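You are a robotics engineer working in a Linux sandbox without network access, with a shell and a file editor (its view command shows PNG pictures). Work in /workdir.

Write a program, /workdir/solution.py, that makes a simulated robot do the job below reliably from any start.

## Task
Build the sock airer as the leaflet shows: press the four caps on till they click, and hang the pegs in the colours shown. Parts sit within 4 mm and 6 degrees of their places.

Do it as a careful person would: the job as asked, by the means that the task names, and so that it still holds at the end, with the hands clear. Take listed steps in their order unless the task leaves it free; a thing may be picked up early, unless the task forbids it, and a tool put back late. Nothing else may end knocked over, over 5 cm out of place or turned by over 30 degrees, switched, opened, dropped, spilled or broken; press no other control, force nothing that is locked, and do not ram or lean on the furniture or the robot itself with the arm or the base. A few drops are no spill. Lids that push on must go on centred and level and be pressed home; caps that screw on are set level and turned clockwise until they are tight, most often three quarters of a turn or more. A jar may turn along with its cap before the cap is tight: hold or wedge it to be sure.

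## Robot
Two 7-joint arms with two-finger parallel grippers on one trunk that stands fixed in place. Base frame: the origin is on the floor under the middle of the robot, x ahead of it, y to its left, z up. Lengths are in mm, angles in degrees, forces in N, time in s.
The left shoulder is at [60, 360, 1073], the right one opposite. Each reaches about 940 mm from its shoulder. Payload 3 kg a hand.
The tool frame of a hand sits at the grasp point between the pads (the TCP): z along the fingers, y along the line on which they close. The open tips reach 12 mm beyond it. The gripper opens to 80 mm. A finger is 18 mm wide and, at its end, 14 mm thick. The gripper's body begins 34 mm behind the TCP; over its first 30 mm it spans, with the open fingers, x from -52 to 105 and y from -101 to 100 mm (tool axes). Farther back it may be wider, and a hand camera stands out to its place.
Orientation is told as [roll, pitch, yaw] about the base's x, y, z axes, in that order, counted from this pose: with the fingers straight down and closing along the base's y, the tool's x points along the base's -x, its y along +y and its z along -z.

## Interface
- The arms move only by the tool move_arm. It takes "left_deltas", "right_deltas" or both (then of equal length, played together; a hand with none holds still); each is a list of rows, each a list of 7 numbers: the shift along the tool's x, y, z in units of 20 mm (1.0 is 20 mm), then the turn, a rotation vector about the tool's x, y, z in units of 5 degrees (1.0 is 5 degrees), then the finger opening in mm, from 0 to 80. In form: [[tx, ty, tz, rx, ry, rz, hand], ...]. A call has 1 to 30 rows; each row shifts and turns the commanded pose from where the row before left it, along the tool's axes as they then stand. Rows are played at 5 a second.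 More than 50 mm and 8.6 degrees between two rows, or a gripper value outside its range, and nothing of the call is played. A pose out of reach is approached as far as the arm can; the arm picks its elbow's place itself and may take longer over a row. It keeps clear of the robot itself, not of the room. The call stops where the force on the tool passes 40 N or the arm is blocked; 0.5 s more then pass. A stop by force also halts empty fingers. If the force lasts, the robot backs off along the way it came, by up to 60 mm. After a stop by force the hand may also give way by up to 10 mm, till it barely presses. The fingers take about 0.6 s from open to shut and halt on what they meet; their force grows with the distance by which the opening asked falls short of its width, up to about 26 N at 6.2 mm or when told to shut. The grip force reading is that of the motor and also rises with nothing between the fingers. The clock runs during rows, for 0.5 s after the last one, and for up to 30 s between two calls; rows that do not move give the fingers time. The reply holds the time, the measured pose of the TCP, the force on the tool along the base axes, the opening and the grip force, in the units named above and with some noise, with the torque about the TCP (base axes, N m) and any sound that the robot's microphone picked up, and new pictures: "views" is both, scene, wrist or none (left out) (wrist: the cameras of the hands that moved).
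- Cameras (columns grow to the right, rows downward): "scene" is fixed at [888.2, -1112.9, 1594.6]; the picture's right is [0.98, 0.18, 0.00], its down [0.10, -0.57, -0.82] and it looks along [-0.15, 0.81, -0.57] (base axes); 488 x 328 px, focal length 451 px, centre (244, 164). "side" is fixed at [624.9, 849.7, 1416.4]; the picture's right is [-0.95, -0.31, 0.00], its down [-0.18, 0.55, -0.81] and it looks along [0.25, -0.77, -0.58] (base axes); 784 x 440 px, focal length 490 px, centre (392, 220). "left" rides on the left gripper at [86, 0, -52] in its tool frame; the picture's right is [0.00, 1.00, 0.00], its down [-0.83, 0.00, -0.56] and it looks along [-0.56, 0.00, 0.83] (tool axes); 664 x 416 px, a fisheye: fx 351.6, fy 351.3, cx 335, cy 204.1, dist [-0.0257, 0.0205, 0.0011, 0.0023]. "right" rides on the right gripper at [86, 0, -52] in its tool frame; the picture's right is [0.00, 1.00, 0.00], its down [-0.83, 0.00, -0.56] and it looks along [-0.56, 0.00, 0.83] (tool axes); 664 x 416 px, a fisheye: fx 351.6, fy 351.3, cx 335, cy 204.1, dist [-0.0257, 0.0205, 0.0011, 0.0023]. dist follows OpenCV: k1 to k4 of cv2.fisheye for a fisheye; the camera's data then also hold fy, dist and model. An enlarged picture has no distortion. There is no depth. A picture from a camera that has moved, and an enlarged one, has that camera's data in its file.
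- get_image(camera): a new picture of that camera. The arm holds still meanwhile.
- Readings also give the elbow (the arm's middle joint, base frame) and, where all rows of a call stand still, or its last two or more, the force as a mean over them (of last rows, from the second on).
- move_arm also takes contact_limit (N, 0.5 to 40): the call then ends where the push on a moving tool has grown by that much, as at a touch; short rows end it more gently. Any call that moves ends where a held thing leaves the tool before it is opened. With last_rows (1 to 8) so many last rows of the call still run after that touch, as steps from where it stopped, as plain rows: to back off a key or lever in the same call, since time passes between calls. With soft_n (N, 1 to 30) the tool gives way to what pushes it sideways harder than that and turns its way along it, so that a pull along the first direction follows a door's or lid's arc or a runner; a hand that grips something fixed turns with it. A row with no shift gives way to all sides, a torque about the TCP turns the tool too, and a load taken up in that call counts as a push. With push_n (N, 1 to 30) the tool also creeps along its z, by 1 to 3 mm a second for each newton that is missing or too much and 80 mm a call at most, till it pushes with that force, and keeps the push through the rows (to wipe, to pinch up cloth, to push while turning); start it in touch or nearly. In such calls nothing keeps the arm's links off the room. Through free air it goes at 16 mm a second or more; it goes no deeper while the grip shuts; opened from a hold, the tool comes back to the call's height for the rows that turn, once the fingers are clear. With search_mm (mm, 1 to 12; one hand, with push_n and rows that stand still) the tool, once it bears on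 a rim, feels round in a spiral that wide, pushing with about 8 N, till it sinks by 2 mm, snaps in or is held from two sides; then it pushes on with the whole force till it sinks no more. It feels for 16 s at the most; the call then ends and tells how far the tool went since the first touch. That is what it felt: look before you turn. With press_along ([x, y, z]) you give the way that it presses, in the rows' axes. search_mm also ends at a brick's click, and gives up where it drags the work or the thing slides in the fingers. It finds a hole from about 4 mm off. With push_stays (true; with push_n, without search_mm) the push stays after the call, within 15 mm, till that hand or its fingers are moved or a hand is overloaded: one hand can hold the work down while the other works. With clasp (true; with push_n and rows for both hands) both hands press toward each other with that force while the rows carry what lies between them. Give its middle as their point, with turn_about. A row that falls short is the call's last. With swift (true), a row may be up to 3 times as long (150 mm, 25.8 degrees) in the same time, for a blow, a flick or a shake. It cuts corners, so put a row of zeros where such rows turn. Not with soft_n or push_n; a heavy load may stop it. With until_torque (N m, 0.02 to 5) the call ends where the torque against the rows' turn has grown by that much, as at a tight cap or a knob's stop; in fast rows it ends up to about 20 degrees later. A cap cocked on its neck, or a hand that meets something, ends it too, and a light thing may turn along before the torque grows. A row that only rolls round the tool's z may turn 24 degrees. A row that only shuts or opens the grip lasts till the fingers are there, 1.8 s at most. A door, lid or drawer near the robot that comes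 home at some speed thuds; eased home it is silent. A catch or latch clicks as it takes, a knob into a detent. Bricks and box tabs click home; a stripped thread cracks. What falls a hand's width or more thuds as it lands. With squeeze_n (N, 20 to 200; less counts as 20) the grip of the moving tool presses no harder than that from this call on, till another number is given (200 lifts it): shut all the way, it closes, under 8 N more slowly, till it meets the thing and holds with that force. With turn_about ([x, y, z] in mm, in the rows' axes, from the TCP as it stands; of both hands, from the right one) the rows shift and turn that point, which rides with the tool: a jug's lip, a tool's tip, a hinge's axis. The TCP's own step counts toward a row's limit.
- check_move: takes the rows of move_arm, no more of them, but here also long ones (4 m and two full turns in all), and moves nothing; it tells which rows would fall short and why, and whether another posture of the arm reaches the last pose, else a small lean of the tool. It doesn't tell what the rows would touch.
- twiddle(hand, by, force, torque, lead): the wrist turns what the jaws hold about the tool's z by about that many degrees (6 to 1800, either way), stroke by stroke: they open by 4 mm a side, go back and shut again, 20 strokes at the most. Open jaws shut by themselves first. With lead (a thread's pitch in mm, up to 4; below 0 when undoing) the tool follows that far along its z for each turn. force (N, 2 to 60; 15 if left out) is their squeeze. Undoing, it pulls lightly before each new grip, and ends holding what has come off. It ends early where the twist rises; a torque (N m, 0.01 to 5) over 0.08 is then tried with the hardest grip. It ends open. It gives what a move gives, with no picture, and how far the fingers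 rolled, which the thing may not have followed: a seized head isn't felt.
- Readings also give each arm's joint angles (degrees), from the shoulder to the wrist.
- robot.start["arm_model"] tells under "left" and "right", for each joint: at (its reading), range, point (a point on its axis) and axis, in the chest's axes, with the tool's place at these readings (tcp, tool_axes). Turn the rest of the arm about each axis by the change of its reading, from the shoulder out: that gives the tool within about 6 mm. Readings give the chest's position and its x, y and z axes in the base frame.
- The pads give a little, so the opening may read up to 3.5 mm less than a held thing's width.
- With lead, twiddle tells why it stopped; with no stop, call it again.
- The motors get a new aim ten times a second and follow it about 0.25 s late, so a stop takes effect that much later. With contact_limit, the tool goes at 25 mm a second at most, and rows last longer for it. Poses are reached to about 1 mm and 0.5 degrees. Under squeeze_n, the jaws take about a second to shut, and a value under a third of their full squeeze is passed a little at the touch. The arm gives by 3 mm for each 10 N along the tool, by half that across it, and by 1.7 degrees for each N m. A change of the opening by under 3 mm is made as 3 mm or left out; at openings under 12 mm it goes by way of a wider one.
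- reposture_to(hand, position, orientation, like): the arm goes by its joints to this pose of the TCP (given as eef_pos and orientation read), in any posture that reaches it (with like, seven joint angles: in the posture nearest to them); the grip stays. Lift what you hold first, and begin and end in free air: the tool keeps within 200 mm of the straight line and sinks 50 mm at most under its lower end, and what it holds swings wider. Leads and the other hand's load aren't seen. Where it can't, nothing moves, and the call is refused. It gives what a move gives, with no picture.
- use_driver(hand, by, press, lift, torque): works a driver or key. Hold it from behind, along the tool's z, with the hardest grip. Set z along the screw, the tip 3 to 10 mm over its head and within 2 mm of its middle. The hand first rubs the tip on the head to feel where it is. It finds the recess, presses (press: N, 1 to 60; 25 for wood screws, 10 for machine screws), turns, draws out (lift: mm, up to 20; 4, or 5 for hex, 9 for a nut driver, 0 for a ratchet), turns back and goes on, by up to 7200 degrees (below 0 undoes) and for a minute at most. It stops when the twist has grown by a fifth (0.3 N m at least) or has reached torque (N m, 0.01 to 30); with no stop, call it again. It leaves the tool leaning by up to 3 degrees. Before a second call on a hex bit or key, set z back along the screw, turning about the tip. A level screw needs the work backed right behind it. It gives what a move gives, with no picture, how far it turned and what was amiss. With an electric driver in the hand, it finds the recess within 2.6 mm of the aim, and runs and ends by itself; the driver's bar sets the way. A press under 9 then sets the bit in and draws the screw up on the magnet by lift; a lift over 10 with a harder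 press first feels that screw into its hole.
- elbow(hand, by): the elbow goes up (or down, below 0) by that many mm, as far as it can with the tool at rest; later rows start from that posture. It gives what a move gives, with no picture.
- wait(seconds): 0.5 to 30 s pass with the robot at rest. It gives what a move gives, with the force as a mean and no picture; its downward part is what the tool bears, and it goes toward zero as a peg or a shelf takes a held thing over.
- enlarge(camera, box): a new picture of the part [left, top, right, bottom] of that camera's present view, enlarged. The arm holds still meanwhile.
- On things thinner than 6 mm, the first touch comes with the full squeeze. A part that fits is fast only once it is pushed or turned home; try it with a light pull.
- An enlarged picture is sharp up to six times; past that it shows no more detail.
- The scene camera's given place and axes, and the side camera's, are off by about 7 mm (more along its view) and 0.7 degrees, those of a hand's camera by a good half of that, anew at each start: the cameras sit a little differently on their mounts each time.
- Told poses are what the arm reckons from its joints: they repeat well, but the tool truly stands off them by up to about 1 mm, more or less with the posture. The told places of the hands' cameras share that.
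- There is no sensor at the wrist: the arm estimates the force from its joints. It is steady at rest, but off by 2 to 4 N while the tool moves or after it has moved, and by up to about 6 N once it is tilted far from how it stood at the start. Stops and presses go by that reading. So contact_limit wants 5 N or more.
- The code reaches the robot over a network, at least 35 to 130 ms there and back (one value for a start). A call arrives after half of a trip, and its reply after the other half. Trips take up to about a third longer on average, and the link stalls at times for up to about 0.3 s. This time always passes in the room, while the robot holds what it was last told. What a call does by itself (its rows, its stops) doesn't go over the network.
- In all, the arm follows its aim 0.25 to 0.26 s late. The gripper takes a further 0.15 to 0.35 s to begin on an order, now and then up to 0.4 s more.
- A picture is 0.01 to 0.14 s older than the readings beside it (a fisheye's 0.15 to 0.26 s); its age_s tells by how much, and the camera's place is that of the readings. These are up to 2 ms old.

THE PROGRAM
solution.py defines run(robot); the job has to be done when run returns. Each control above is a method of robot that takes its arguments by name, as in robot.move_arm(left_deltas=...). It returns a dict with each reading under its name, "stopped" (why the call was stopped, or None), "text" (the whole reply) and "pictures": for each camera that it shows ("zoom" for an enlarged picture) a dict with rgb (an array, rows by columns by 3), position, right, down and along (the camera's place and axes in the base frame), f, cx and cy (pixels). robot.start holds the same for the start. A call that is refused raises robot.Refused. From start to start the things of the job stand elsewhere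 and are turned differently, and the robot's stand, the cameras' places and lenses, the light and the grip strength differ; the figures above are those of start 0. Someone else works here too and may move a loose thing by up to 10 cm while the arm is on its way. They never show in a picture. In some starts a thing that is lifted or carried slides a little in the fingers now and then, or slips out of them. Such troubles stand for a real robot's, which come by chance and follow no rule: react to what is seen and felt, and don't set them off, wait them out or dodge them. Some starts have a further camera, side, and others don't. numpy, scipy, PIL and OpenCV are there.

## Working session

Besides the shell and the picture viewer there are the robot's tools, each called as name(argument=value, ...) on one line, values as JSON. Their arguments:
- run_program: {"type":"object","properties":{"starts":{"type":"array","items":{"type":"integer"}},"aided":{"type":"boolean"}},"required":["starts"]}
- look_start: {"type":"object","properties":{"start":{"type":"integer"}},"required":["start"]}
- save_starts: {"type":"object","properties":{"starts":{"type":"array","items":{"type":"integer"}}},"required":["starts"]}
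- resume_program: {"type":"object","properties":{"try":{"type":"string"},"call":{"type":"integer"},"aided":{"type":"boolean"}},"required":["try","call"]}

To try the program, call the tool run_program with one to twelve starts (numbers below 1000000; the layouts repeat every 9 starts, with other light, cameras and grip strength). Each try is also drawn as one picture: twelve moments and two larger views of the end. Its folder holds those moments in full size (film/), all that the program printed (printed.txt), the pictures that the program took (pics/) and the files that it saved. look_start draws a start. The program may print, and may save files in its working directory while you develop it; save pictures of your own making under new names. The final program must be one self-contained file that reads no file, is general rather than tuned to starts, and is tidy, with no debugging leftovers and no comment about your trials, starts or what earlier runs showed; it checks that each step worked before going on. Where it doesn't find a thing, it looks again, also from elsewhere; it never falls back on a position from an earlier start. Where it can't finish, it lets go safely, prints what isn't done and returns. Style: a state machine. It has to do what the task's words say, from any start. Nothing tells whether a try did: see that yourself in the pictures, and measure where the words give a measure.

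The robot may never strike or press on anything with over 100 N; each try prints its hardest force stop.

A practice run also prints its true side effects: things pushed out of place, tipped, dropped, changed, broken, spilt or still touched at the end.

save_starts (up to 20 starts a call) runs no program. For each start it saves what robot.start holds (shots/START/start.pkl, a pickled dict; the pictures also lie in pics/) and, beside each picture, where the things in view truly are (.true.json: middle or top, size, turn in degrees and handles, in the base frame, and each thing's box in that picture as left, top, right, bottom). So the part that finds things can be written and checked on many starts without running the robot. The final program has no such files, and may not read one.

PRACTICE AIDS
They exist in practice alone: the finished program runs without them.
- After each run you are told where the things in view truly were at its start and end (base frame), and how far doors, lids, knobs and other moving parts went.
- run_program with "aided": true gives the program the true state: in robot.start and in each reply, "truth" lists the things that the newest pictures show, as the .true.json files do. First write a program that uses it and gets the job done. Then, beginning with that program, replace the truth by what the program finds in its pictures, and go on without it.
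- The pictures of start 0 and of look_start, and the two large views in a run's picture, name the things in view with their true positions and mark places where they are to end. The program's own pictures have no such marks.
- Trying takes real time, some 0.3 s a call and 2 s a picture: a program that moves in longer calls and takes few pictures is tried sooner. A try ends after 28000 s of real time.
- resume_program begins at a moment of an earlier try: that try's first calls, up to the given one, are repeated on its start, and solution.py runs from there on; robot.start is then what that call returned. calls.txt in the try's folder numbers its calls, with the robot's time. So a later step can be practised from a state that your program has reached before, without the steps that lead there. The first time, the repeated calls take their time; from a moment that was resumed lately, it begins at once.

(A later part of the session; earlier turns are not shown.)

run_program(starts=[700,701,702,703,704,705,706,707,708,709,710,711])

```text
start 700: the program ran to its end; ended at 1486 s after 482 calls; force stops 0; side effects: none; picture: runs/043_start700/film.png
truly, at the start (base frame, mm): teal airer base middle [855.0, -3.0, 758.0], turned -81.0 degrees; white airer leg middle [847.0, 194.0, 748.0], turned -87.0 degrees; white airer leg middle [856.0, 263.0, 748.0], turned -97.0 degrees; white airer leg middle [846.0, 312.0, 748.0], turned -87.0 degrees; white airer leg middle [824.0, 386.0, 748.0], turned -83.0 degrees; grey end rail middle [604.0, 259.0, 746.0], turned 4.0 degrees; wooden peg bar middle [617.0, -67.0, 746.0], turned -88.0 degrees; grey end rail middle [667.0, 292.0, 746.0], turned -5.0 degrees; wooden peg bar middle [703.0, 44.0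, 746.0], turned -89.0 degrees; red dolly peg middle [818.0, -323.0, 786.0], turned -91.0 degrees; red dolly peg middle [770.0, -368.0, 786.0], turned -91.0 degrees; yellow dolly peg middle [771.0, -278.0, 786.0], turned -91.0 degrees; yellow dolly peg middle [817.0, -413.0, 786.0], turned -91.0 degrees; purple dolly peg middle [769.0, -413.0, 786.0], turned -91.0 degrees; purple dolly peg middle [819.0, -278.0, 786.0], turned -91.0 degrees; blue dolly peg middle [818.0, -368.0, 786.0], turned -91.0 degrees
truly, at the end (base frame, mm): teal airer base middle [689.0, -1.0, 758.0], turned -90.0 degrees; white airer leg middle [762.0, -129.0, 852.0], turned -90.0 degrees; white airer leg middle [761.0, 127.0, 852.0], turned -180.0 degrees; white airer leg middle [616.0, -129.0, 852.0], turned -180.0 degrees; white airer leg middle [878.0, -102.0, 748.0], turned -16.0 degrees; grey end rail middle [604.0, 259.0, 746.0], turned 4.0 degrees; wooden peg bar middle [770.0, -560.0, 746.0], turned -180.0 degrees; grey end rail middle [667.0, 292.0, 746.0], turned -5.0 degrees; wooden peg bar middle [736.0, -490.0, 746.0], turned -180.0 degrees; red dolly peg middle [629.0, -385.0, 748.0], turned 27.0 degrees; red dolly peg middle [770.0, -368.0, 786.0], turned -91.0 degrees; yellow dolly peg middle [576.0, -184.0, 746.0], turned -43.0 degrees; yellow dolly peg middle [817.0, -413.0, 786.0], turned -91.0 degrees; purple dolly peg middle [701.0, -421.0, 748.0], turned 178.0 degrees; purple dolly peg middle [661.0, -279.0, 748.0], turned 148.0 degrees; blue dolly peg middle [818.0, -368.0, 786.0], turned -91.0 degrees
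Pegs from left to right: {'far': ['purple', 'purple', 'blue', 'blue'], 'near': ['red', 'red', 'yellow', 'yellow']}
Setback in REACH: the cap is not where it was
Setback in ALIGN: the leg has slipped from the left hand
Fitted the far right leg
Setback in GRASP: the leg has slipped from the left hand
Fitted the near right leg
Setback in GRASP: the leg has slipped from the left hand
Fitted the far left leg
Setback in MAKE_ROOM: no hand can fetch the white leg
Setback in MAKE_ROOM: no hand can fetch the white leg
Setback in MAKE_ROOM: no hand can fetch the white leg
Setback in MAKE_ROOM: no hand can fetch the white leg
Setback in MAKE_ROOM: no hand can fetch the white leg
Setback in MAKE_ROOM: no hand can fetch the white leg
Setback in MAKE_ROOM: no hand can fetch the white leg
Setback in MAKE_ROOM: no hand can fetch the white leg
Setback in MAKE_ROOM: no hand can fetch the white leg
Setback in MAKE_ROOM: no hand can fetch the white leg
Setback in MAKE_ROOM: no hand can fetch the white leg
Setback in MAKE_ROOM: no hand can fetch the white leg
Not done: near left leg, right rail, left rail, far bar, near bar, far left cap, far right cap, near left cap, near right cap, purple peg 1 of the far bar, purple peg 2 of the far bar, blue peg 3 of the far bar, blue peg 4 of the far bar, red peg 1 of the near bar, red peg 2 of the near bar, yellow peg 3 of the near bar, yellow peg 4 of the near bar

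start 701: the program ran to its end; ended at 963 s after 517 calls; force stops 0; side effects: none; picture: runs/043_start701/film.png
truly, at the start (base frame, mm): teal airer base middle [857.0, 19.0, 758.0], turned -77.0 degrees; white airer leg middle [830.0, 210.0, 748.0], turned -90.0 degrees; white airer leg middle [814.0, 272.0, 748.0], turned -89.0 degrees; white airer leg middle [821.0, 322.0, 748.0], turned -93.0 degrees; white airer leg middle [822.0, 394.0, 748.0], turned -85.0 degrees; grey end rail middle [624.0, 257.0, 746.0], turned -2.0 degrees; wooden peg bar middle [633.0, -105.0, 746.0], turned -89.0 degrees; grey end rail middle [667.0, 275.0, 746.0], turned -2.0 degrees; wooden peg bar middle [681.0, -27.0, 746.0], turned -88.0 degrees; red dolly peg middle [833.0, -236.0, 786.0], turned -83.0 degrees; red dolly peg middle [791.0, -286.0, 786.0], turned -83.0 degrees; yellow dolly peg middle [780.0, -197.0, 786.0], turned -83.0 degrees; yellow dolly peg middle [844.0, -325.0, 786.0], turned -83.0 degrees; purple dolly peg middle [797.0, -331.0, 786.0], turned -83.0 degrees; purple dolly peg middle [828.0, -191.0, 786.0], turned -83.0 degrees; blue dolly peg middle [839.0, -281.0, 786.0], turned -83.0 degrees
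truly, at the end (base frame, mm): teal airer base middle [687.0, 0.0, 758.0], turned -90.0 degrees; white airer leg middle [759.0, 128.0, 852.0], turned -180.0 degrees; white airer leg middle [613.0, 128.0, 852.0], turned -180.0 degrees; white airer leg middle [614.0, -128.0, 852.0], turned 179.0 degrees; white airer leg middle [760.0, -128.0, 852.0], turned -90.0 degrees; grey end rail middle [686.0, 128.0, 926.0], turned -90.0 degrees; wooden peg bar middle [759.0, 1.0, 938.0], turned -90.0 degrees; grey end rail middle [687.0, -128.0, 926.0], turned -90.0 degrees; wooden peg bar middle [614.0, 0.0, 938.0], turned -90.0 degrees; red dolly peg middle [613.0, 25.0, 917.0], turned -23.0 degrees; red dolly peg middle [613.0, 76.0, 917.0], turned -37.0 degrees; yellow dolly peg middle [614.0, -74.0, 917.0], turned -38.0 degrees; yellow dolly peg middle [614.0, -24.0, 917.0], turned -23.0 degrees; purple dolly peg middle [759.0, 76.0, 917.0], turned -23.0 degrees; purple dolly peg middle [759.0, 26.0, 917.0], turned -83.0 degrees; blue dolly peg middle [759.0, -25.0, 917.0], turned -53.0 degrees
Pegs from left to right: {'far': ['purple', 'purple', 'blue', 'blue'], 'near': ['red', 'red', 'yellow', 'yellow']}
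Fitted the far right leg
Fitted the near right leg
Fitted the far left leg
Fitted the near left leg
Fitted the right rail
Fitted the left rail
Fitted the far bar
Fitted the near bar
Fitted the far left cap
Fitted the far right cap
Fitted the near left cap
Fitted the near right cap
Fitted the purple peg 1 of the far bar
Fitted the purple peg 2 of the far bar
Fitted the blue peg 3 of the far bar
Fitted the blue peg 4 of the far bar
Fitted the red peg 1 of the near bar
Setback in REACH: the peg is not where it was
Fitted the red peg 2 of the near bar
Fitted the yellow peg 3 of the near bar
Fitted the yellow peg 4 of the near bar
The airer is built.

start 702: the program ran to its end; ended at 1160 s after 614 calls; force stops 0; side effects: none; picture: runs/043_start702/film.png
truly, at the start (base frame, mm): teal airer base middle [836.0, 13.0, 758.0], turned -97.0 degrees; white airer leg middle [852.0, 216.0, 748.0], turned -84.0 degrees; white airer leg middle [830.0, 269.0, 748.0], turned -87.0 degrees; white airer leg middle [830.0, 310.0, 748.0], turned -90.0 degrees; white airer leg middle [849.0, 353.0, 748.0], turned -84.0 degrees; grey end rail middle [624.0, 291.0, 746.0], turned 3.0 degrees; wooden peg bar middle [619.0, -12.0, 746.0], turned -88.0 degrees; grey end rail middle [682.0, 244.0, 746.0], turned -7.0 degrees; wooden peg bar middle [681.0, -43.0, 746.0], turned -86.0 degrees; red dolly peg middle [826.0, -249.0, 786.0], turned -76.0 degrees; red dolly peg middle [790.0, -304.0, 786.0], turned -76.0 degrees; yellow dolly peg middle [769.0, -216.0, 786.0], turned -76.0 degrees; yellow dolly peg middle [848.0, -336.0, 786.0], turned -76.0 degrees; purple dolly peg middle [801.0, -347.0, 786.0], turned -76.0 degrees; purple dolly peg middle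 [815.0, -205.0, 786.0], turned -76.0 degrees; blue dolly peg middle [837.0, -292.0, 786.0], turned -76.0 degrees
truly, at the end (base frame, mm): teal airer base middle [689.0, 11.0, 758.0], turned -90.0 degrees; white airer leg middle [762.0, -117.0, 852.0], turned -180.0 degrees; white airer leg middle [616.0, -117.0, 852.0], turned -180.0 degrees; white airer leg middle [616.0, 139.0, 852.0], turned -180.0 degrees; white airer leg middle [762.0, 139.0, 852.0], turned -180.0 degrees; grey end rail middle [689.0, 138.0, 926.0], turned -90.0 degrees; wooden peg bar middle [763.0, 11.0, 938.0], turned -90.0 degrees; grey end rail middle [689.0, -117.0, 926.0], turned 90.0 degrees; wooden peg bar middle [616.0, 11.0, 938.0], turned -90.0 degrees; red dolly peg middle [616.0, 36.0, 917.0], turned -61.0 degrees; red dolly peg middle [616.0, 86.0, 917.0], turned -16.0 degrees; yellow dolly peg middle [616.0, -13.0, 917.0], turned -31.0 degrees; yellow dolly peg middle [617.0, -64.0, 917.0], turned -92.0 degrees; purple dolly peg middle [763.0, 35.0, 917.0], turned -165.0 degrees; purple dolly peg middle [763.0, 85.0, 917.0], turned -91.0 degrees; blue dolly peg middle [764.0, -64.0, 917.0], turned -46.0 degrees
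Pegs from left to right: {'far': ['purple', 'purple', 'blue', 'blue'], 'near': ['red', 'red', 'yellow', 'yellow']}
Fitted the far right leg
Fitted the near right leg
Fitted the far left leg
Fitted the near left leg
Fitted the right rail
Fitted the left rail
Fitted the far bar
Fitted the near bar
Fitted the far left cap
Fitted the far right cap
Fitted the near left cap
Fitted the near right cap
Setback in ALIGN: the peg has slipped from the right hand
Fitted the purple peg 1 of the far bar
Fitted the purple peg 2 of the far bar
Fitted the blue peg 3 of the far bar
Fitted the blue peg 4 of the far bar
Fitted the red peg 1 of the near bar
Fitted the red peg 2 of the near bar
Fitted the yellow peg 3 of the near bar
Fitted the yellow peg 4 of the near bar
The airer is built.

start 703: the program ran to its end; ended at 1447 s after 697 calls; force stops 0; side effects: none; picture: runs/043_start703/film.png
truly, at the start (base frame, mm): teal airer base middle [848.0, 16.0, 758.0], turned -102.0 degrees; white airer leg middle [843.0, 222.0, 748.0], turned -87.0 degrees; white airer leg middle [830.0, 260.0, 748.0], turned -90.0 degrees; white airer leg middle [818.0, 305.0, 748.0], turned -86.0 degrees; white airer leg middle [824.0, 387.0, 748.0], turned -95.0 degrees; grey end rail middle [625.0, 284.0, 746.0], turned -2.0 degrees; wooden peg bar middle [640.0, -95.0, 746.0], turned -93.0 degrees; grey end rail middle [678.0, 301.0, 746.0], turned 0.0 degrees; wooden peg bar middle [687.0, 0.0, 746.0], turned -90.0 degrees; red dolly peg middle [875.0, -291.0, 786.0], turned -104.0 degrees; red dolly peg middle [818.0, -323.0, 786.0], turned -104.0 degrees; yellow dolly peg middle [839.0, -235.0, 786.0], turned -104.0 degrees; yellow dolly peg middle [854.0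, -378.0, 786.0], turned -104.0 degrees; purple dolly peg middle [807.0, -366.0, 786.0], turned -104.0 degrees; purple dolly peg middle [886.0, -247.0, 786.0], turned -104.0 degrees; blue dolly peg middle [864.0, -334.0, 786.0], turned -104.0 degrees
truly, at the end (base frame, mm): teal airer base middle [690.0, 0.0, 758.0], turned -90.0 degrees; white airer leg middle [617.0, 129.0, 852.0], turned 179.0 degrees; white airer leg middle [764.0, 128.0, 852.0], turned 180.0 degrees; white airer leg middle [762.0, -128.0, 852.0], turned -90.0 degrees; white airer leg middle [615.0, -127.0, 852.0], turned 180.0 degrees; grey end rail middle [688.0, -128.0, 926.0], turned -90.0 degrees; wooden peg bar middle [616.0, 2.0, 938.0], turned -91.0 degrees; grey end rail middle [690.0, 129.0, 926.0], turned 89.0 degrees; wooden peg bar middle [763.0, 0.0, 938.0], turned -90.0 degrees; red dolly peg middle [616.0, 27.0, 917.0], turned -105.0 degrees; red dolly peg middle [617.0, 77.0, 917.0], turned -45.0 degrees; yellow dolly peg middle [616.0, -23.0, 917.0], turned -119.0 degrees; yellow dolly peg middle [615.0, -73.0, 917.0], turned -120.0 degrees; purple dolly peg middle [764.0, 75.0, 917.0], turned -59.0 degrees; purple dolly peg middle [763.0, 26.0, 917.0], turned -75.0 degrees; blue dolly peg middle [764.0, -76.0, 917.0], turned -105.0 degrees
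Pegs from left to right: {'far': ['purple', 'purple', 'blue', 'blue'], 'near': ['red', 'red', 'yellow', 'yellow']}
Setback in LAY_DOWN: the bar has slipped from the right hand
Fitted the far right leg
Fitted the near right leg
Fitted the far left leg
Fitted the near left leg
Setback in ALIGN: the rail has slipped from the left hand
Setback in REACH: the rail is not where it was
Setback in GRASP: the rail stands on its edge
Fitted the right rail
Fitted the left rail
Fitted the far bar
Fitted the near bar
Fitted the far left cap
Fitted the far right cap
Fitted the near left cap
Setback in ALIGN: the cap has slid too far in the fingers
Fitted the near right cap
Fitted the purple peg 1 of the far bar
Fitted the purple peg 2 of the far bar
Fitted the blue peg 3 of the far bar
Fitted the blue peg 4 of the far bar
Fitted the red peg 1 of the near bar
Setback in REACH: the peg is not where it was
Fitted the red peg 2 of the near bar
Fitted the yellow peg 3 of the near bar
Fitted the yellow peg 4 of the near bar
The airer is built.

start 704: the program ran to its end; ended at 1515 s after 758 calls; force stops 0; side effects: none; picture: runs/043_start704/film.png
truly, at the start (base frame, mm): teal airer base middle [852.0, -5.0, 758.0], turned -76.0 degrees; white airer leg middle [897.0, 195.0, 748.0], turned -89.0 degrees; white airer leg middle [872.0, 241.0, 748.0], turned -85.0 degrees; white airer leg middle [845.0, 289.0, 748.0], turned -93.0 degrees; white airer leg middle [840.0, 361.0, 748.0], turned -95.0 degrees; grey end rail middle [611.0, 296.0, 746.0], turned 6.0 degrees; wooden peg bar middle [636.0, -65.0, 746.0], turned -88.0 degrees; grey end rail middle [672.0, 313.0, 746.0], turned -7.0 degrees; wooden peg bar middle [688.0, 15.0, 746.0], turned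 -92.0 degrees; red dolly peg middle [829.0, -309.0, 786.0], turned -88.0 degrees; red dolly peg middle [783.0, -356.0, 786.0], turned -88.0 degrees; yellow dolly peg middle [780.0, -266.0, 786.0], turned -88.0 degrees; yellow dolly peg middle [833.0, -399.0, 786.0], turned -88.0 degrees; purple dolly peg middle [785.0, -401.0, 786.0], turned -88.0 degrees; purple dolly peg middle [827.0, -264.0, 786.0], turned -88.0 degrees; blue dolly peg middle [831.0, -354.0, 786.0], turned -88.0 degrees
truly, at the end (base frame, mm): teal airer base middle [691.0, 11.0, 758.0], turned -89.0 degrees; white airer leg middle [616.0, 138.0, 852.0], turned -179.0 degrees; white airer leg middle [762.0, 140.0, 852.0], turned -179.0 degrees; white airer leg middle [621.0, -118.0, 852.0], turned 91.0 degrees; white airer leg middle [767.0, -115.0, 852.0], turned -89.0 degrees; grey end rail middle [689.0, 139.0, 926.0], turned 91.0 degrees; wooden peg bar middle [618.0, 10.0, 938.0], turned -89.0 degrees; grey end rail middle [694.0, -116.0, 926.0], turned -89.0 degrees; wooden peg bar middle [765.0, 13.0, 938.0], turned -89.0 degrees; red dolly peg middle [617.0, 84.0, 918.0], turned -27.0 degrees; red dolly peg middle [618.0, 35.0, 918.0], turned -27.0 degrees; yellow dolly peg middle [619.0, -16.0, 918.0], turned -42.0 degrees; yellow dolly peg middle [620.0, -65.0, 917.0], turned -86.0 degrees; purple dolly peg middle [764.0, 89.0, 917.0], turned -26.0 degrees; purple dolly peg middle [764.0, 39.0, 917.0], turned -128.0 degrees; blue dolly peg middle [766.0, -11.0, 917.0], turned -42.0 degrees
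Pegs from left to right: {'far': ['purple', 'purple', 'blue', 'blue'], 'near': ['red', 'red', 'yellow', 'yellow']}
Setback in REACH: the cap is not where it was
Fitted the far right leg
Setback in ALIGN: the leg has slipped from the left hand
Fitted the near right leg
Fitted the far left leg
Setback in ALIGN: the leg has slipped from the left hand
Fitted the near left leg
Fitted the right rail
Fitted the left rail
Fitted the far bar
Fitted the near bar
Fitted the far left cap
Fitted the far right cap
Fitted the near left cap
Fitted the near right cap
Fitted the purple peg 1 of the far bar
Setback in ALIGN: the peg has slipped from the right hand
Fitted the purple peg 2 of the far bar
Setback in ALIGN: the peg has slipped from the right hand
Fitted the blue peg 3 of the far bar
Setback in GRASP: the peg has slipped from the right hand
Fitted the blue peg 4 of the far bar
Fitted the red peg 1 of the near bar
Fitted the red peg 2 of the near bar
Fitted the yellow peg 3 of the near bar
Fitted the yellow peg 4 of the near bar
The airer is built.

start 705: the program ran to its end; ended at 953 s after 528 calls; force stops 0; side effects: none; picture: runs/043_start705/film.png
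truly, at the start (base frame, mm): teal airer base middle [829.0, -2.0, 758.0], turned -85.0 degrees; white airer leg middle [825.0, 223.0, 748.0], turned -93.0 degrees; white airer leg middle [830.0, 260.0, 748.0], turned -90.0 degrees; white airer leg middle [829.0, 313.0, 748.0], turned -89.0 degrees; white airer leg middle [816.0, 370.0, 748.0], turned -94.0 degrees; grey end rail middle [626.0, 325.0, 746.0], turned 1.0 degrees; wooden peg bar middle [635.0, 42.0, 746.0], turned -89.0 degrees; grey end rail middle [668.0, 307.0, 746.0], turned 1.0 degrees; wooden peg bar middle [688.0, -51.0, 746.0], turned -89.0 degrees; red dolly peg middle [846.0, -319.0, 786.0], turned -61.0 degrees; red dolly peg middle [825.0, -381.0, 786.0], turned -61.0 degrees; yellow dolly peg middle [783.0, -302.0, 786.0], turned -61.0 degrees; yellow dolly peg middle [889.0, -398.0, 786.0], turned -61.0 degrees; purple dolly peg middle [847.0, -421.0, 786.0], turned -61.0 degrees; purple dolly peg middle [825.0, -279.0, 786.0], turned -61.0 degrees; blue dolly peg middle [868.0, -358.0, 786.0], turned -61.0 degrees
truly, at the end (base frame, mm): teal airer base middle [685.0, 2.0, 758.0], turned -90.0 degrees; white airer leg middle [611.0, 129.0, 852.0], turned 180.0 degrees; white airer leg middle [757.0, 130.0, 852.0], turned -180.0 degrees; white airer leg middle [758.0, -126.0, 852.0], turned -90.0 degrees; white airer leg middle [613.0, -127.0, 852.0], turned -180.0 degrees; grey end rail middle [685.0, -127.0, 926.0], turned -89.0 degrees; wooden peg bar middle [611.0, 0.0, 938.0], turned -90.0 degrees; grey end rail middle [684.0, 130.0, 926.0], turned -89.0 degrees; wooden peg bar middle [757.0, 2.0, 938.0], turned -90.0 degrees; red dolly peg middle [611.0, 25.0, 917.0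], turned -62.0 degrees; red dolly peg middle [610.0, 75.0, 917.0], turned -2.0 degrees; yellow dolly peg middle [611.0, -25.0, 918.0], turned -16.0 degrees; yellow dolly peg middle [611.0, -75.0, 918.0], turned -76.0 degrees; purple dolly peg middle [757.0, 28.0, 917.0], turned -16.0 degrees; purple dolly peg middle [757.0, 77.0, 917.0], turned -16.0 degrees; blue dolly peg middle [758.0, -73.0, 917.0], turned -61.0 degrees
Pegs from left to right: {'far': ['purple', 'purple', 'blue', 'blue'], 'near': ['red', 'red', 'yellow', 'yellow']}
Fitted the far right leg
Fitted the near right leg
Fitted the far left leg
Fitted the near left leg
Fitted the right rail
Fitted the left rail
Fitted the far bar
Fitted the near bar
Fitted the far left cap
Fitted the far right cap
Fitted the near left cap
Fitted the near right cap
Fitted the purple peg 1 of the far bar
Fitted the purple peg 2 of the far bar
Fitted the blue peg 3 of the far bar
Fitted the blue peg 4 of the far bar
Fitted the red peg 1 of the near bar
Fitted the red peg 2 of the near bar
Fitted the yellow peg 3 of the near bar
Fitted the yellow peg 4 of the near bar
The airer is built.

start 706: the program ran to its end; ended at 885 s after 512 calls; force stops 0; side effects: none; picture: runs/043_start706/film.png
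truly, at the start (base frame, mm): teal airer base middle [848.0, 2.0, 758.0], turned -74.0 degrees; white airer leg middle [851.0, 218.0, 748.0], turned -96.0 degrees; white airer leg middle [849.0, 262.0, 748.0], turned -90.0 degrees; white airer leg middle [849.0, 296.0, 748.0], turned -90.0 degrees; white airer leg middle [857.0, 366.0, 748.0], turned -76.0 degrees; grey end rail middle [617.0, 312.0, 746.0], turned 12.0 degrees; wooden peg bar middle [627.0, 15.0, 746.0], turned -98.0 degrees; grey end rail middle [687.0, 285.0, 746.0], turned 9.0 degrees; wooden peg bar middle [687.0, 0.0, 746.0], turned -90.0 degrees; red dolly peg middle [824.0, -250.0, 786.0], turned -88.0 degrees; red dolly peg middle [778.0, -297.0, 786.0], turned -88.0 degrees; yellow dolly peg middle [774.0, -207.0, 786.0], turned -88.0 degrees; yellow dolly peg middle [828.0, -340.0, 786.0], turned -88.0 degrees; purple dolly peg middle [780.0, -342.0, 786.0], turned -88.0 degrees; purple dolly peg middle [822.0, -205.0, 786.0], turned -88.0 degrees; blue dolly peg middle [826.0, -295.0, 786.0], turned -88.0 degrees
truly, at the end (base frame, mm): teal airer base middle [686.0, -2.0, 758.0], turned -90.0 degrees; white airer leg middle [614.0, -130.0, 852.0], turned -180.0 degrees; white airer leg middle [612.0, 126.0, 852.0], turned -180.0 degrees; white airer leg middle [758.0, 127.0, 852.0], turned -180.0 degrees; white airer leg middle [759.0, -129.0, 852.0], turned -90.0 degrees; grey end rail middle [686.0, 127.0, 926.0], turned 90.0 degrees; wooden peg bar middle [758.0, -2.0, 938.0], turned -90.0 degrees; grey end rail middle [686.0, -130.0, 926.0], turned -89.0 degrees; wooden peg bar middle [613.0, -2.0, 938.0], turned -90.0 degrees; red dolly peg middle [613.0, 72.0, 917.0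], turned -27.0 degrees; red dolly peg middle [613.0, 23.0, 917.0], turned -42.0 degrees; yellow dolly peg middle [613.0, -77.0, 917.0], turned -42.0 degrees; yellow dolly peg middle [614.0, -27.0, 917.0], turned -87.0 degrees; purple dolly peg middle [758.0, 73.0, 917.0], turned -26.0 degrees; purple dolly peg middle [758.0, 23.0, 917.0], turned -87.0 degrees; blue dolly peg middle [758.0, -27.0, 917.0], turned -59.0 degrees
Pegs from left to right: {'far': ['purple', 'purple', 'blue', 'blue'], 'near': ['red', 'red', 'yellow', 'yellow']}
Fitted the far right leg
Fitted the near right leg
Fitted the far left leg
Fitted the near left leg
Fitted the right rail
Fitted the left rail
Fitted the far bar
Fitted the near bar
Fitted the far left cap
Fitted the far right cap
Fitted the near left cap
Fitted the near right cap
Fitted the purple peg 1 of the far bar
Fitted the purple peg 2 of the far bar
Fitted the blue peg 3 of the far bar
Fitted the blue peg 4 of the far bar
Fitted the red peg 1 of the near bar
Fitted the red peg 2 of the near bar
Fitted the yellow peg 3 of the near bar
Fitted the yellow peg 4 of the near bar
The airer is built.

start 707: the program ran to its end; ended at 1012 s after 578 calls; force stops 0; side effects: none; picture: runs/043_start707/film.png
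truly, at the start (base frame, mm): teal airer base middle [846.0, 8.0, 758.0], turned -78.0 degrees; white airer leg middle [816.0, 224.0, 748.0], turned -92.0 degrees; white airer leg middle [851.0, 262.0, 748.0], turned -89.0 degrees; white airer leg middle [832.0, 311.0, 748.0], turned -90.0 degrees; white airer leg middle [862.0, 380.0, 748.0], turned -83.0 degrees; grey end rail middle [623.0, 307.0, 746.0], turned 2.0 degrees; wooden peg bar middle [624.0, -94.0, 746.0], turned -89.0 degrees; grey end rail middle [672.0, 282.0, 746.0], turned 2.0 degrees; wooden peg bar middle [675.0, -75.0, 746.0], turned -91.0 degrees; red dolly peg middle [873.0, -306.0, 786.0], turned -116.0 degrees; red dolly peg middle [811.0, -326.0, 786.0], turned -116.0 degrees; yellow dolly peg middle [849.0, -245.0, 786.0], turned -116.0 degrees; yellow dolly peg middle [834.0, -388.0, 786.0], turned -116.0 degrees; purple dolly peg middle [791.0, -367.0, 786.0], turned -116.0 degrees; purple dolly peg middle [893.0, -266.0, 786.0], turned -116.0 degrees; blue dolly peg middle [854.0, -347.0, 786.0], turned -116.0 degrees
truly, at the end (base frame, mm): teal airer base middle [686.0, -2.0, 758.0], turned -90.0 degrees; white airer leg middle [759.0, 126.0, 852.0], turned 180.0 degrees; white airer leg middle [614.0, 127.0, 852.0], turned 180.0 degrees; white airer leg middle [758.0, -130.0, 852.0], turned -90.0 degrees; white airer leg middle [612.0, -130.0, 852.0], turned 180.0 degrees; grey end rail middle [685.0, -130.0, 926.0], turned -90.0 degrees; wooden peg bar middle [759.0, -2.0, 938.0], turned -90.0 degrees; grey end rail middle [687.0, 126.0, 926.0], turned -90.0 degrees; wooden peg bar middle [612.0, -2.0, 938.0], turned -90.0 degrees; red dolly peg middle [613.0, 24.0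, 917.0], turned -116.0 degrees; red dolly peg middle [614.0, 74.0, 917.0], turned -54.0 degrees; yellow dolly peg middle [611.0, -77.0, 917.0], turned -145.0 degrees; yellow dolly peg middle [613.0, -27.0, 917.0], turned -116.0 degrees; purple dolly peg middle [760.0, 73.0, 917.0], turned -41.0 degrees; purple dolly peg middle [759.0, 23.0, 917.0], turned -85.0 degrees; blue dolly peg middle [758.0, -27.0, 917.0], turned -101.0 degrees
Pegs from left to right: {'far': ['purple', 'purple', 'blue', 'blue'], 'near': ['red', 'red', 'yellow', 'yellow']}
Fitted the far right leg
Fitted the near right leg
Fitted the far left leg
Fitted the near left leg
Fitted the right rail
Fitted the left rail
Fitted the far bar
Fitted the near bar
Setback in REACH: the cap is not where it was
Fitted the far left cap
Fitted the far right cap
Fitted the near left cap
Fitted the near right cap
Fitted the purple peg 1 of the far bar
Fitted the purple peg 2 of the far bar
Fitted the blue peg 3 of the far bar
Fitted the blue peg 4 of the far bar
Fitted the red peg 1 of the near bar
Fitted the red peg 2 of the near bar
Fitted the yellow peg 3 of the near bar
Fitted the yellow peg 4 of the near bar
The airer is built.

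start 708: the program ran to its end; ended at 1134 s after 591 calls; force stops 0; side effects: none; picture: runs/043_start708/film.png
truly, at the start (base frame, mm): teal airer base middle [855.0, -8.0, 758.0], turned -98.0 degrees; white airer leg middle [832.0, 205.0, 748.0], turned -86.0 degrees; white airer leg middle [865.0, 274.0, 748.0], turned -92.0 degrees; white airer leg middle [817.0, 317.0, 748.0], turned -86.0 degrees; white airer leg middle [823.0, 388.0, 748.0], turned -101.0 degrees; grey end rail middle [608.0, 270.0, 746.0], turned 2.0 degrees; wooden peg bar middle [638.0, 22.0, 746.0], turned -93.0 degrees; grey end rail middle [675.0, 301.0, 746.0], turned -2.0 degrees; wooden peg bar middle [693.0, -7.0, 746.0], turned -88.0 degrees; red dolly peg middle [850.0, -312.0, 786.0], turned -109.0 degrees; red dolly peg middle [790.0, -338.0, 786.0], turned -109.0 degrees; yellow dolly peg middle [819.0, -253.0, 786.0], turned -109.0 degrees; yellow dolly peg middle [820.0, -396.0, 786.0], turned -109.0 degrees; purple dolly peg middle [775.0, -380.0, 786.0], turned -109.0 degrees; purple dolly peg middle [865.0, -269.0, 786.0], turned -109.0 degrees; blue dolly peg middle [835.0, -354.0, 786.0], turned -109.0 degrees
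truly, at the end (base frame, mm): teal airer base middle [687.0, 4.0, 758.0], turned -90.0 degrees; white airer leg middle [614.0, -124.0, 852.0], turned -180.0 degrees; white airer leg middle [614.0, 132.0, 852.0], turned 180.0 degrees; white airer leg middle [760.0, 132.0, 852.0], turned 180.0 degrees; white airer leg middle [760.0, -124.0, 852.0], turned -90.0 degrees; grey end rail middle [686.0, 132.0, 926.0], turned 90.0 degrees; wooden peg bar middle [614.0, 3.0, 938.0], turned -90.0 degrees; grey end rail middle [687.0, -124.0, 926.0], turned -90.0 degrees; wooden peg bar middle [760.0, 4.0, 938.0], turned -90.0 degrees; red dolly peg middle [614.0, 27.0, 917.0], turned -109.0 degrees; red dolly peg middle [613.0, 77.0, 917.0], turned -49.0 degrees; yellow dolly peg middle [615.0, -72.0, 917.0], turned -124.0 degrees; yellow dolly peg middle [614.0, -21.0, 917.0], turned -35.0 degrees; purple dolly peg middle [761.0, 79.0, 917.0], turned -64.0 degrees; purple dolly peg middle [761.0, 29.0, 917.0], turned -79.0 degrees; blue dolly peg middle [760.0, -21.0, 917.0], turned -64.0 degrees
Pegs from left to right: {'far': ['purple', 'purple', 'blue', 'blue'], 'near': ['red', 'red', 'yellow', 'yellow']}
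Setback in LAY_DOWN: the bar has slipped from the right hand
Fitted the far right leg
Fitted the near right leg
Setback in LAY_DOWN: the leg has slipped from the left hand
Fitted the far left leg
Setback in GRASP: the leg has slipped from the left hand
Setback in LAY_DOWN: the leg has slipped from the left hand
Fitted the near left leg
Fitted the right rail
Fitted the left rail
Fitted the far bar
Fitted the near bar
Fitted the far left cap
Fitted the far right cap
Fitted the near left cap
Fitted the near right cap
Fitted the purple peg 1 of the far bar
Fitted the purple peg 2 of the far bar
Fitted the blue peg 3 of the far bar
Fitted the blue peg 4 of the far bar
Fitted the red peg 1 of the near bar
Fitted the red peg 2 of the near bar
Fitted the yellow peg 3 of the near bar
Fitted the yellow peg 4 of the near bar
The airer is built.

start 709: the program ran to its end; ended at 961 s after 549 calls; force stops 0; side effects: none; picture: runs/043_start709/film.png
truly, at the start (base frame, mm): teal airer base middle [855.0, -3.0, 758.0], turned -81.0 degrees; white airer leg middle [847.0, 194.0, 748.0], turned -87.0 degrees; white airer leg middle [856.0, 263.0, 748.0], turned -97.0 degrees; white airer leg middle [846.0, 312.0, 748.0], turned -87.0 degrees; white airer leg middle [824.0, 386.0, 748.0], turned -83.0 degrees; grey end rail middle [604.0, 259.0, 746.0], turned 4.0 degrees; wooden peg bar middle [617.0, -67.0, 746.0], turned -88.0 degrees; grey end rail middle [667.0, 292.0, 746.0], turned -5.0 degrees; wooden peg bar middle [703.0, 44.0, 746.0], turned -89.0 degrees; red dolly peg middle [818.0, -323.0, 786.0], turned -91.0 degrees; red dolly peg middle [770.0, -368.0, 786.0], turned -91.0 degrees; yellow dolly peg middle [771.0, -278.0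, 786.0], turned -91.0 degrees; yellow dolly peg middle [817.0, -413.0, 786.0], turned -91.0 degrees; purple dolly peg middle [769.0, -413.0, 786.0], turned -91.0 degrees; purple dolly peg middle [819.0, -278.0, 786.0], turned -91.0 degrees; blue dolly peg middle [818.0, -368.0, 786.0], turned -91.0 degrees
truly, at the end (base frame, mm): teal airer base middle [687.0, -4.0, 758.0], turned -89.0 degrees; white airer leg middle [616.0, -133.0, 852.0], turned -179.0 degrees; white airer leg middle [759.0, 124.0, 852.0], turned -179.0 degrees; white airer leg middle [613.0, 123.0, 852.0], turned -179.0 degrees; white airer leg middle [761.0, -131.0, 852.0], turned -89.0 degrees; grey end rail middle [686.0, 124.0, 926.0], turned 91.0 degrees; wooden peg bar middle [760.0, -4.0, 938.0], turned -90.0 degrees; grey end rail middle [689.0, -133.0, 926.0], turned -89.0 degrees; wooden peg bar middle [615.0, -5.0, 938.0], turned -89.0 degrees; red dolly peg middle [614.0, 70.0, 917.0], turned -29.0 degrees; red dolly peg middle [615.0, 20.0, 917.0], turned -45.0 degrees; yellow dolly peg middle [616.0, -30.0, 917.0], turned -60.0 degrees; yellow dolly peg middle [617.0, -80.0, 917.0], turned -60.0 degrees; purple dolly peg middle [760.0, 71.0, 917.0], turned -29.0 degrees; purple dolly peg middle [760.0, 21.0, 917.0], turned -74.0 degrees; blue dolly peg middle [761.0, -29.0, 917.0], turned -46.0 degrees
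Pegs from left to right: {'far': ['purple', 'purple', 'blue', 'blue'], 'near': ['red', 'red', 'yellow', 'yellow']}
Fitted the far right leg
Fitted the near right leg
Fitted the far left leg
Fitted the near left leg
Fitted the right rail
Fitted the left rail
Fitted the far bar
Fitted the near bar
Fitted the far left cap
Fitted the far right cap
Fitted the near left cap
Fitted the near right cap
Fitted the purple peg 1 of the far bar
Fitted the purple peg 2 of the far bar
Fitted the blue peg 3 of the far bar
Fitted the blue peg 4 of the far bar
Fitted the red peg 1 of the near bar
Fitted the red peg 2 of the near bar
Fitted the yellow peg 3 of the near bar
Fitted the yellow peg 4 of the near bar
The airer is built.

start 710: the program ran to its end; ended at 907 s after 514 calls; force stops 0; side effects: none; picture: runs/043_start710/film.png
truly, at the start (base frame, mm): teal airer base middle [857.0, 19.0, 758.0], turned -77.0 degrees; white airer leg middle [830.0, 210.0, 748.0], turned -90.0 degrees; white airer leg middle [814.0, 272.0, 748.0], turned -89.0 degrees; white airer leg middle [821.0, 322.0, 748.0], turned -93.0 degrees; white airer leg middle [822.0, 394.0, 748.0], turned -85.0 degrees; grey end rail middle [624.0, 257.0, 746.0], turned -2.0 degrees; wooden peg bar middle [633.0, -105.0, 746.0], turned -89.0 degrees; grey end rail middle [667.0, 275.0, 746.0], turned -2.0 degrees; wooden peg bar middle [681.0, -27.0, 746.0], turned -88.0 degrees; red dolly peg middle [833.0, -236.0, 786.0], turned -83.0 degrees; red dolly peg middle [791.0, -287.0, 786.0], turned -83.0 degrees; yellow dolly peg middle [780.0, -197.0, 786.0], turned -83.0 degrees; yellow dolly peg middle [844.0, -326.0, 786.0], turned -83.0 degrees; purple dolly peg middle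 [796.0, -331.0, 786.0], turned -83.0 degrees; purple dolly peg middle [828.0, -192.0, 786.0], turned -83.0 degrees; blue dolly peg middle [839.0, -281.0, 786.0], turned -83.0 degrees
truly, at the end (base frame, mm): teal airer base middle [686.0, 2.0, 758.0], turned -90.0 degrees; white airer leg middle [759.0, 130.0, 852.0], turned -180.0 degrees; white airer leg middle [613.0, 129.0, 852.0], turned -180.0 degrees; white airer leg middle [613.0, -127.0, 852.0], turned 180.0 degrees; white airer leg middle [759.0, -126.0, 852.0], turned -90.0 degrees; grey end rail middle [686.0, 129.0, 926.0], turned -90.0 degrees; wooden peg bar middle [759.0, 2.0, 938.0], turned -90.0 degrees; grey end rail middle [686.0, -127.0, 926.0], turned -89.0 degrees; wooden peg bar middle [613.0, 0.0, 938.0], turned -90.0 degrees; red dolly peg middle [613.0, 24.0, 918.0], turned -84.0 degrees; red dolly peg middle [613.0, 75.0, 918.0], turned -23.0 degrees; yellow dolly peg middle [612.0, -76.0, 918.0], turned -38.0 degrees; yellow dolly peg middle [613.0, -25.0, 918.0], turned -83.0 degrees; purple dolly peg middle [759.0, 77.0, 917.0], turned -22.0 degrees; purple dolly peg middle [759.0, 27.0, 917.0], turned -82.0 degrees; blue dolly peg middle [760.0, -24.0, 917.0], turned -61.0 degrees
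Pegs from left to right: {'far': ['purple', 'purple', 'blue', 'blue'], 'near': ['red', 'red', 'yellow', 'yellow']}
Fitted the far right leg
Fitted the near right leg
Fitted the far left leg
Fitted the near left leg
Fitted the right rail
Fitted the left rail
Fitted the far bar
Fitted the near bar
Fitted the far left cap
Fitted the far right cap
Fitted the near left cap
Fitted the near right cap
Fitted the purple peg 1 of the far bar
Fitted the purple peg 2 of the far bar
Fitted the blue peg 3 of the far bar
Fitted the blue peg 4 of the far bar
Fitted the red peg 1 of the near bar
Fitted the red peg 2 of the near bar
Fitted the yellow peg 3 of the near bar
Fitted the yellow peg 4 of the near bar
The airer is built.

start 711: the program ran to its end; ended at 969 s after 527 calls; force stops 0; side effects: none; picture: runs/043_start711/film.png
truly, at the start (base frame, mm): teal airer base middle [836.0, 13.0, 758.0], turned -97.0 degrees; white airer leg middle [852.0, 216.0, 748.0], turned -84.0 degrees; white airer leg middle [830.0, 269.0, 748.0], turned -87.0 degrees; white airer leg middle [830.0, 310.0, 748.0], turned -90.0 degrees; white airer leg middle [849.0, 353.0, 748.0], turned -84.0 degrees; grey end rail middle [624.0, 291.0, 746.0], turned 3.0 degrees; wooden peg bar middle [619.0, -12.0, 746.0], turned -88.0 degrees; grey end rail middle [682.0, 244.0, 746.0], turned -7.0 degrees; wooden peg bar middle [681.0, -43.0, 746.0], turned -86.0 degrees; red dolly peg middle [826.0, -249.0, 786.0], turned -76.0 degrees; red dolly peg middle [790.0, -304.0, 786.0], turned -76.0 degrees; yellow dolly peg middle [769.0, -216.0, 786.0], turned -76.0 degrees; yellow dolly peg middle [848.0, -336.0, 786.0], turned -76.0 degrees; purple dolly peg middle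 [801.0, -347.0, 786.0], turned -76.0 degrees; purple dolly peg middle [815.0, -205.0, 786.0], turned -76.0 degrees; blue dolly peg middle [837.0, -292.0, 786.0], turned -76.0 degrees
truly, at the end (base frame, mm): teal airer base middle [687.0, 5.0, 758.0], turned -90.0 degrees; white airer leg middle [760.0, -122.0, 852.0], turned -180.0 degrees; white airer leg middle [615.0, -123.0, 852.0], turned -179.0 degrees; white airer leg middle [613.0, 133.0, 852.0], turned -180.0 degrees; white airer leg middle [759.0, 134.0, 852.0], turned -180.0 degrees; grey end rail middle [686.0, 133.0, 926.0], turned -89.0 degrees; wooden peg bar middle [759.0, 6.0, 938.0], turned -90.0 degrees; grey end rail middle [687.0, -123.0, 926.0], turned 91.0 degrees; wooden peg bar middle [615.0, 4.0, 938.0], turned -90.0 degrees; red dolly peg middle [615.0, 29.0, 917.0], turned -76.0 degrees; red dolly peg middle [615.0, 79.0, 917.0], turned -15.0 degrees; yellow dolly peg middle [615.0, -71.0, 917.0], turned -31.0 degrees; yellow dolly peg middle [615.0, -21.0, 917.0], turned -76.0 degrees; purple dolly peg middle [759.0, 81.0, 917.0], turned -31.0 degrees; purple dolly peg middle [759.0, 31.0, 917.0], turned -75.0 degrees; blue dolly peg middle [759.0, -20.0, 917.0], turned -45.0 degrees
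Pegs from left to right: {'far': ['purple', 'purple', 'blue', 'blue'], 'near': ['red', 'red', 'yellow', 'yellow']}
Fitted the far right leg
Fitted the near right leg
Fitted the far left leg
Fitted the near left leg
Fitted the right rail
Fitted the left rail
Fitted the far bar
Fitted the near bar
Fitted the far left cap
Fitted the far right cap
Fitted the near left cap
Fitted the near right cap
Fitted the purple peg 1 of the far bar
Fitted the purple peg 2 of the far bar
Fitted the blue peg 3 of the far bar
Fitted the blue peg 4 of the far bar
Fitted the red peg 1 of the near bar
Fitted the red peg 2 of the near bar
Fitted the yellow peg 3 of the near bar
Fitted the yellow peg 4 of the near bar
The airer is built.
```

```bash
cd /workdir; cp solution.py /workdir/dev/solution_043.py; ls runs/043_start701 runs/043_start701/film | head -30; python3 - <<'EOF'
import glob,cv2,numpy as np
tiles=[]
for s in range(701,712):
    fs=sorted(glob.glob(f'/workdir/runs/043_start{s}/pics/*.png'))
    im=cv2.imread(fs[-1]); cv2.putText(im,str(s),(5,30),0,1,(0,255,255),2); tiles.append(cv2.resize(im,(498,312)))
tiles.append(np.zeros_like(tiles[0]))
cv2.imwrite('/workdir/view/a.png',np.vstack([np.hstack(tiles[i:i+3]) for i in range(0,12,3)]))
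EOF
```

```text
runs/043_start701:
calls.txt
film
film.png
pics
printed.txt
solution.py

runs/043_start701/film:
00_0s.png
01_50s.png
02_73s.png
03_116s.png
04_174s.png
05_221s.png
06_304s.png
07_380s.png
08_536s.png
09_744s.png
10_825s.png
11_963s.png
```

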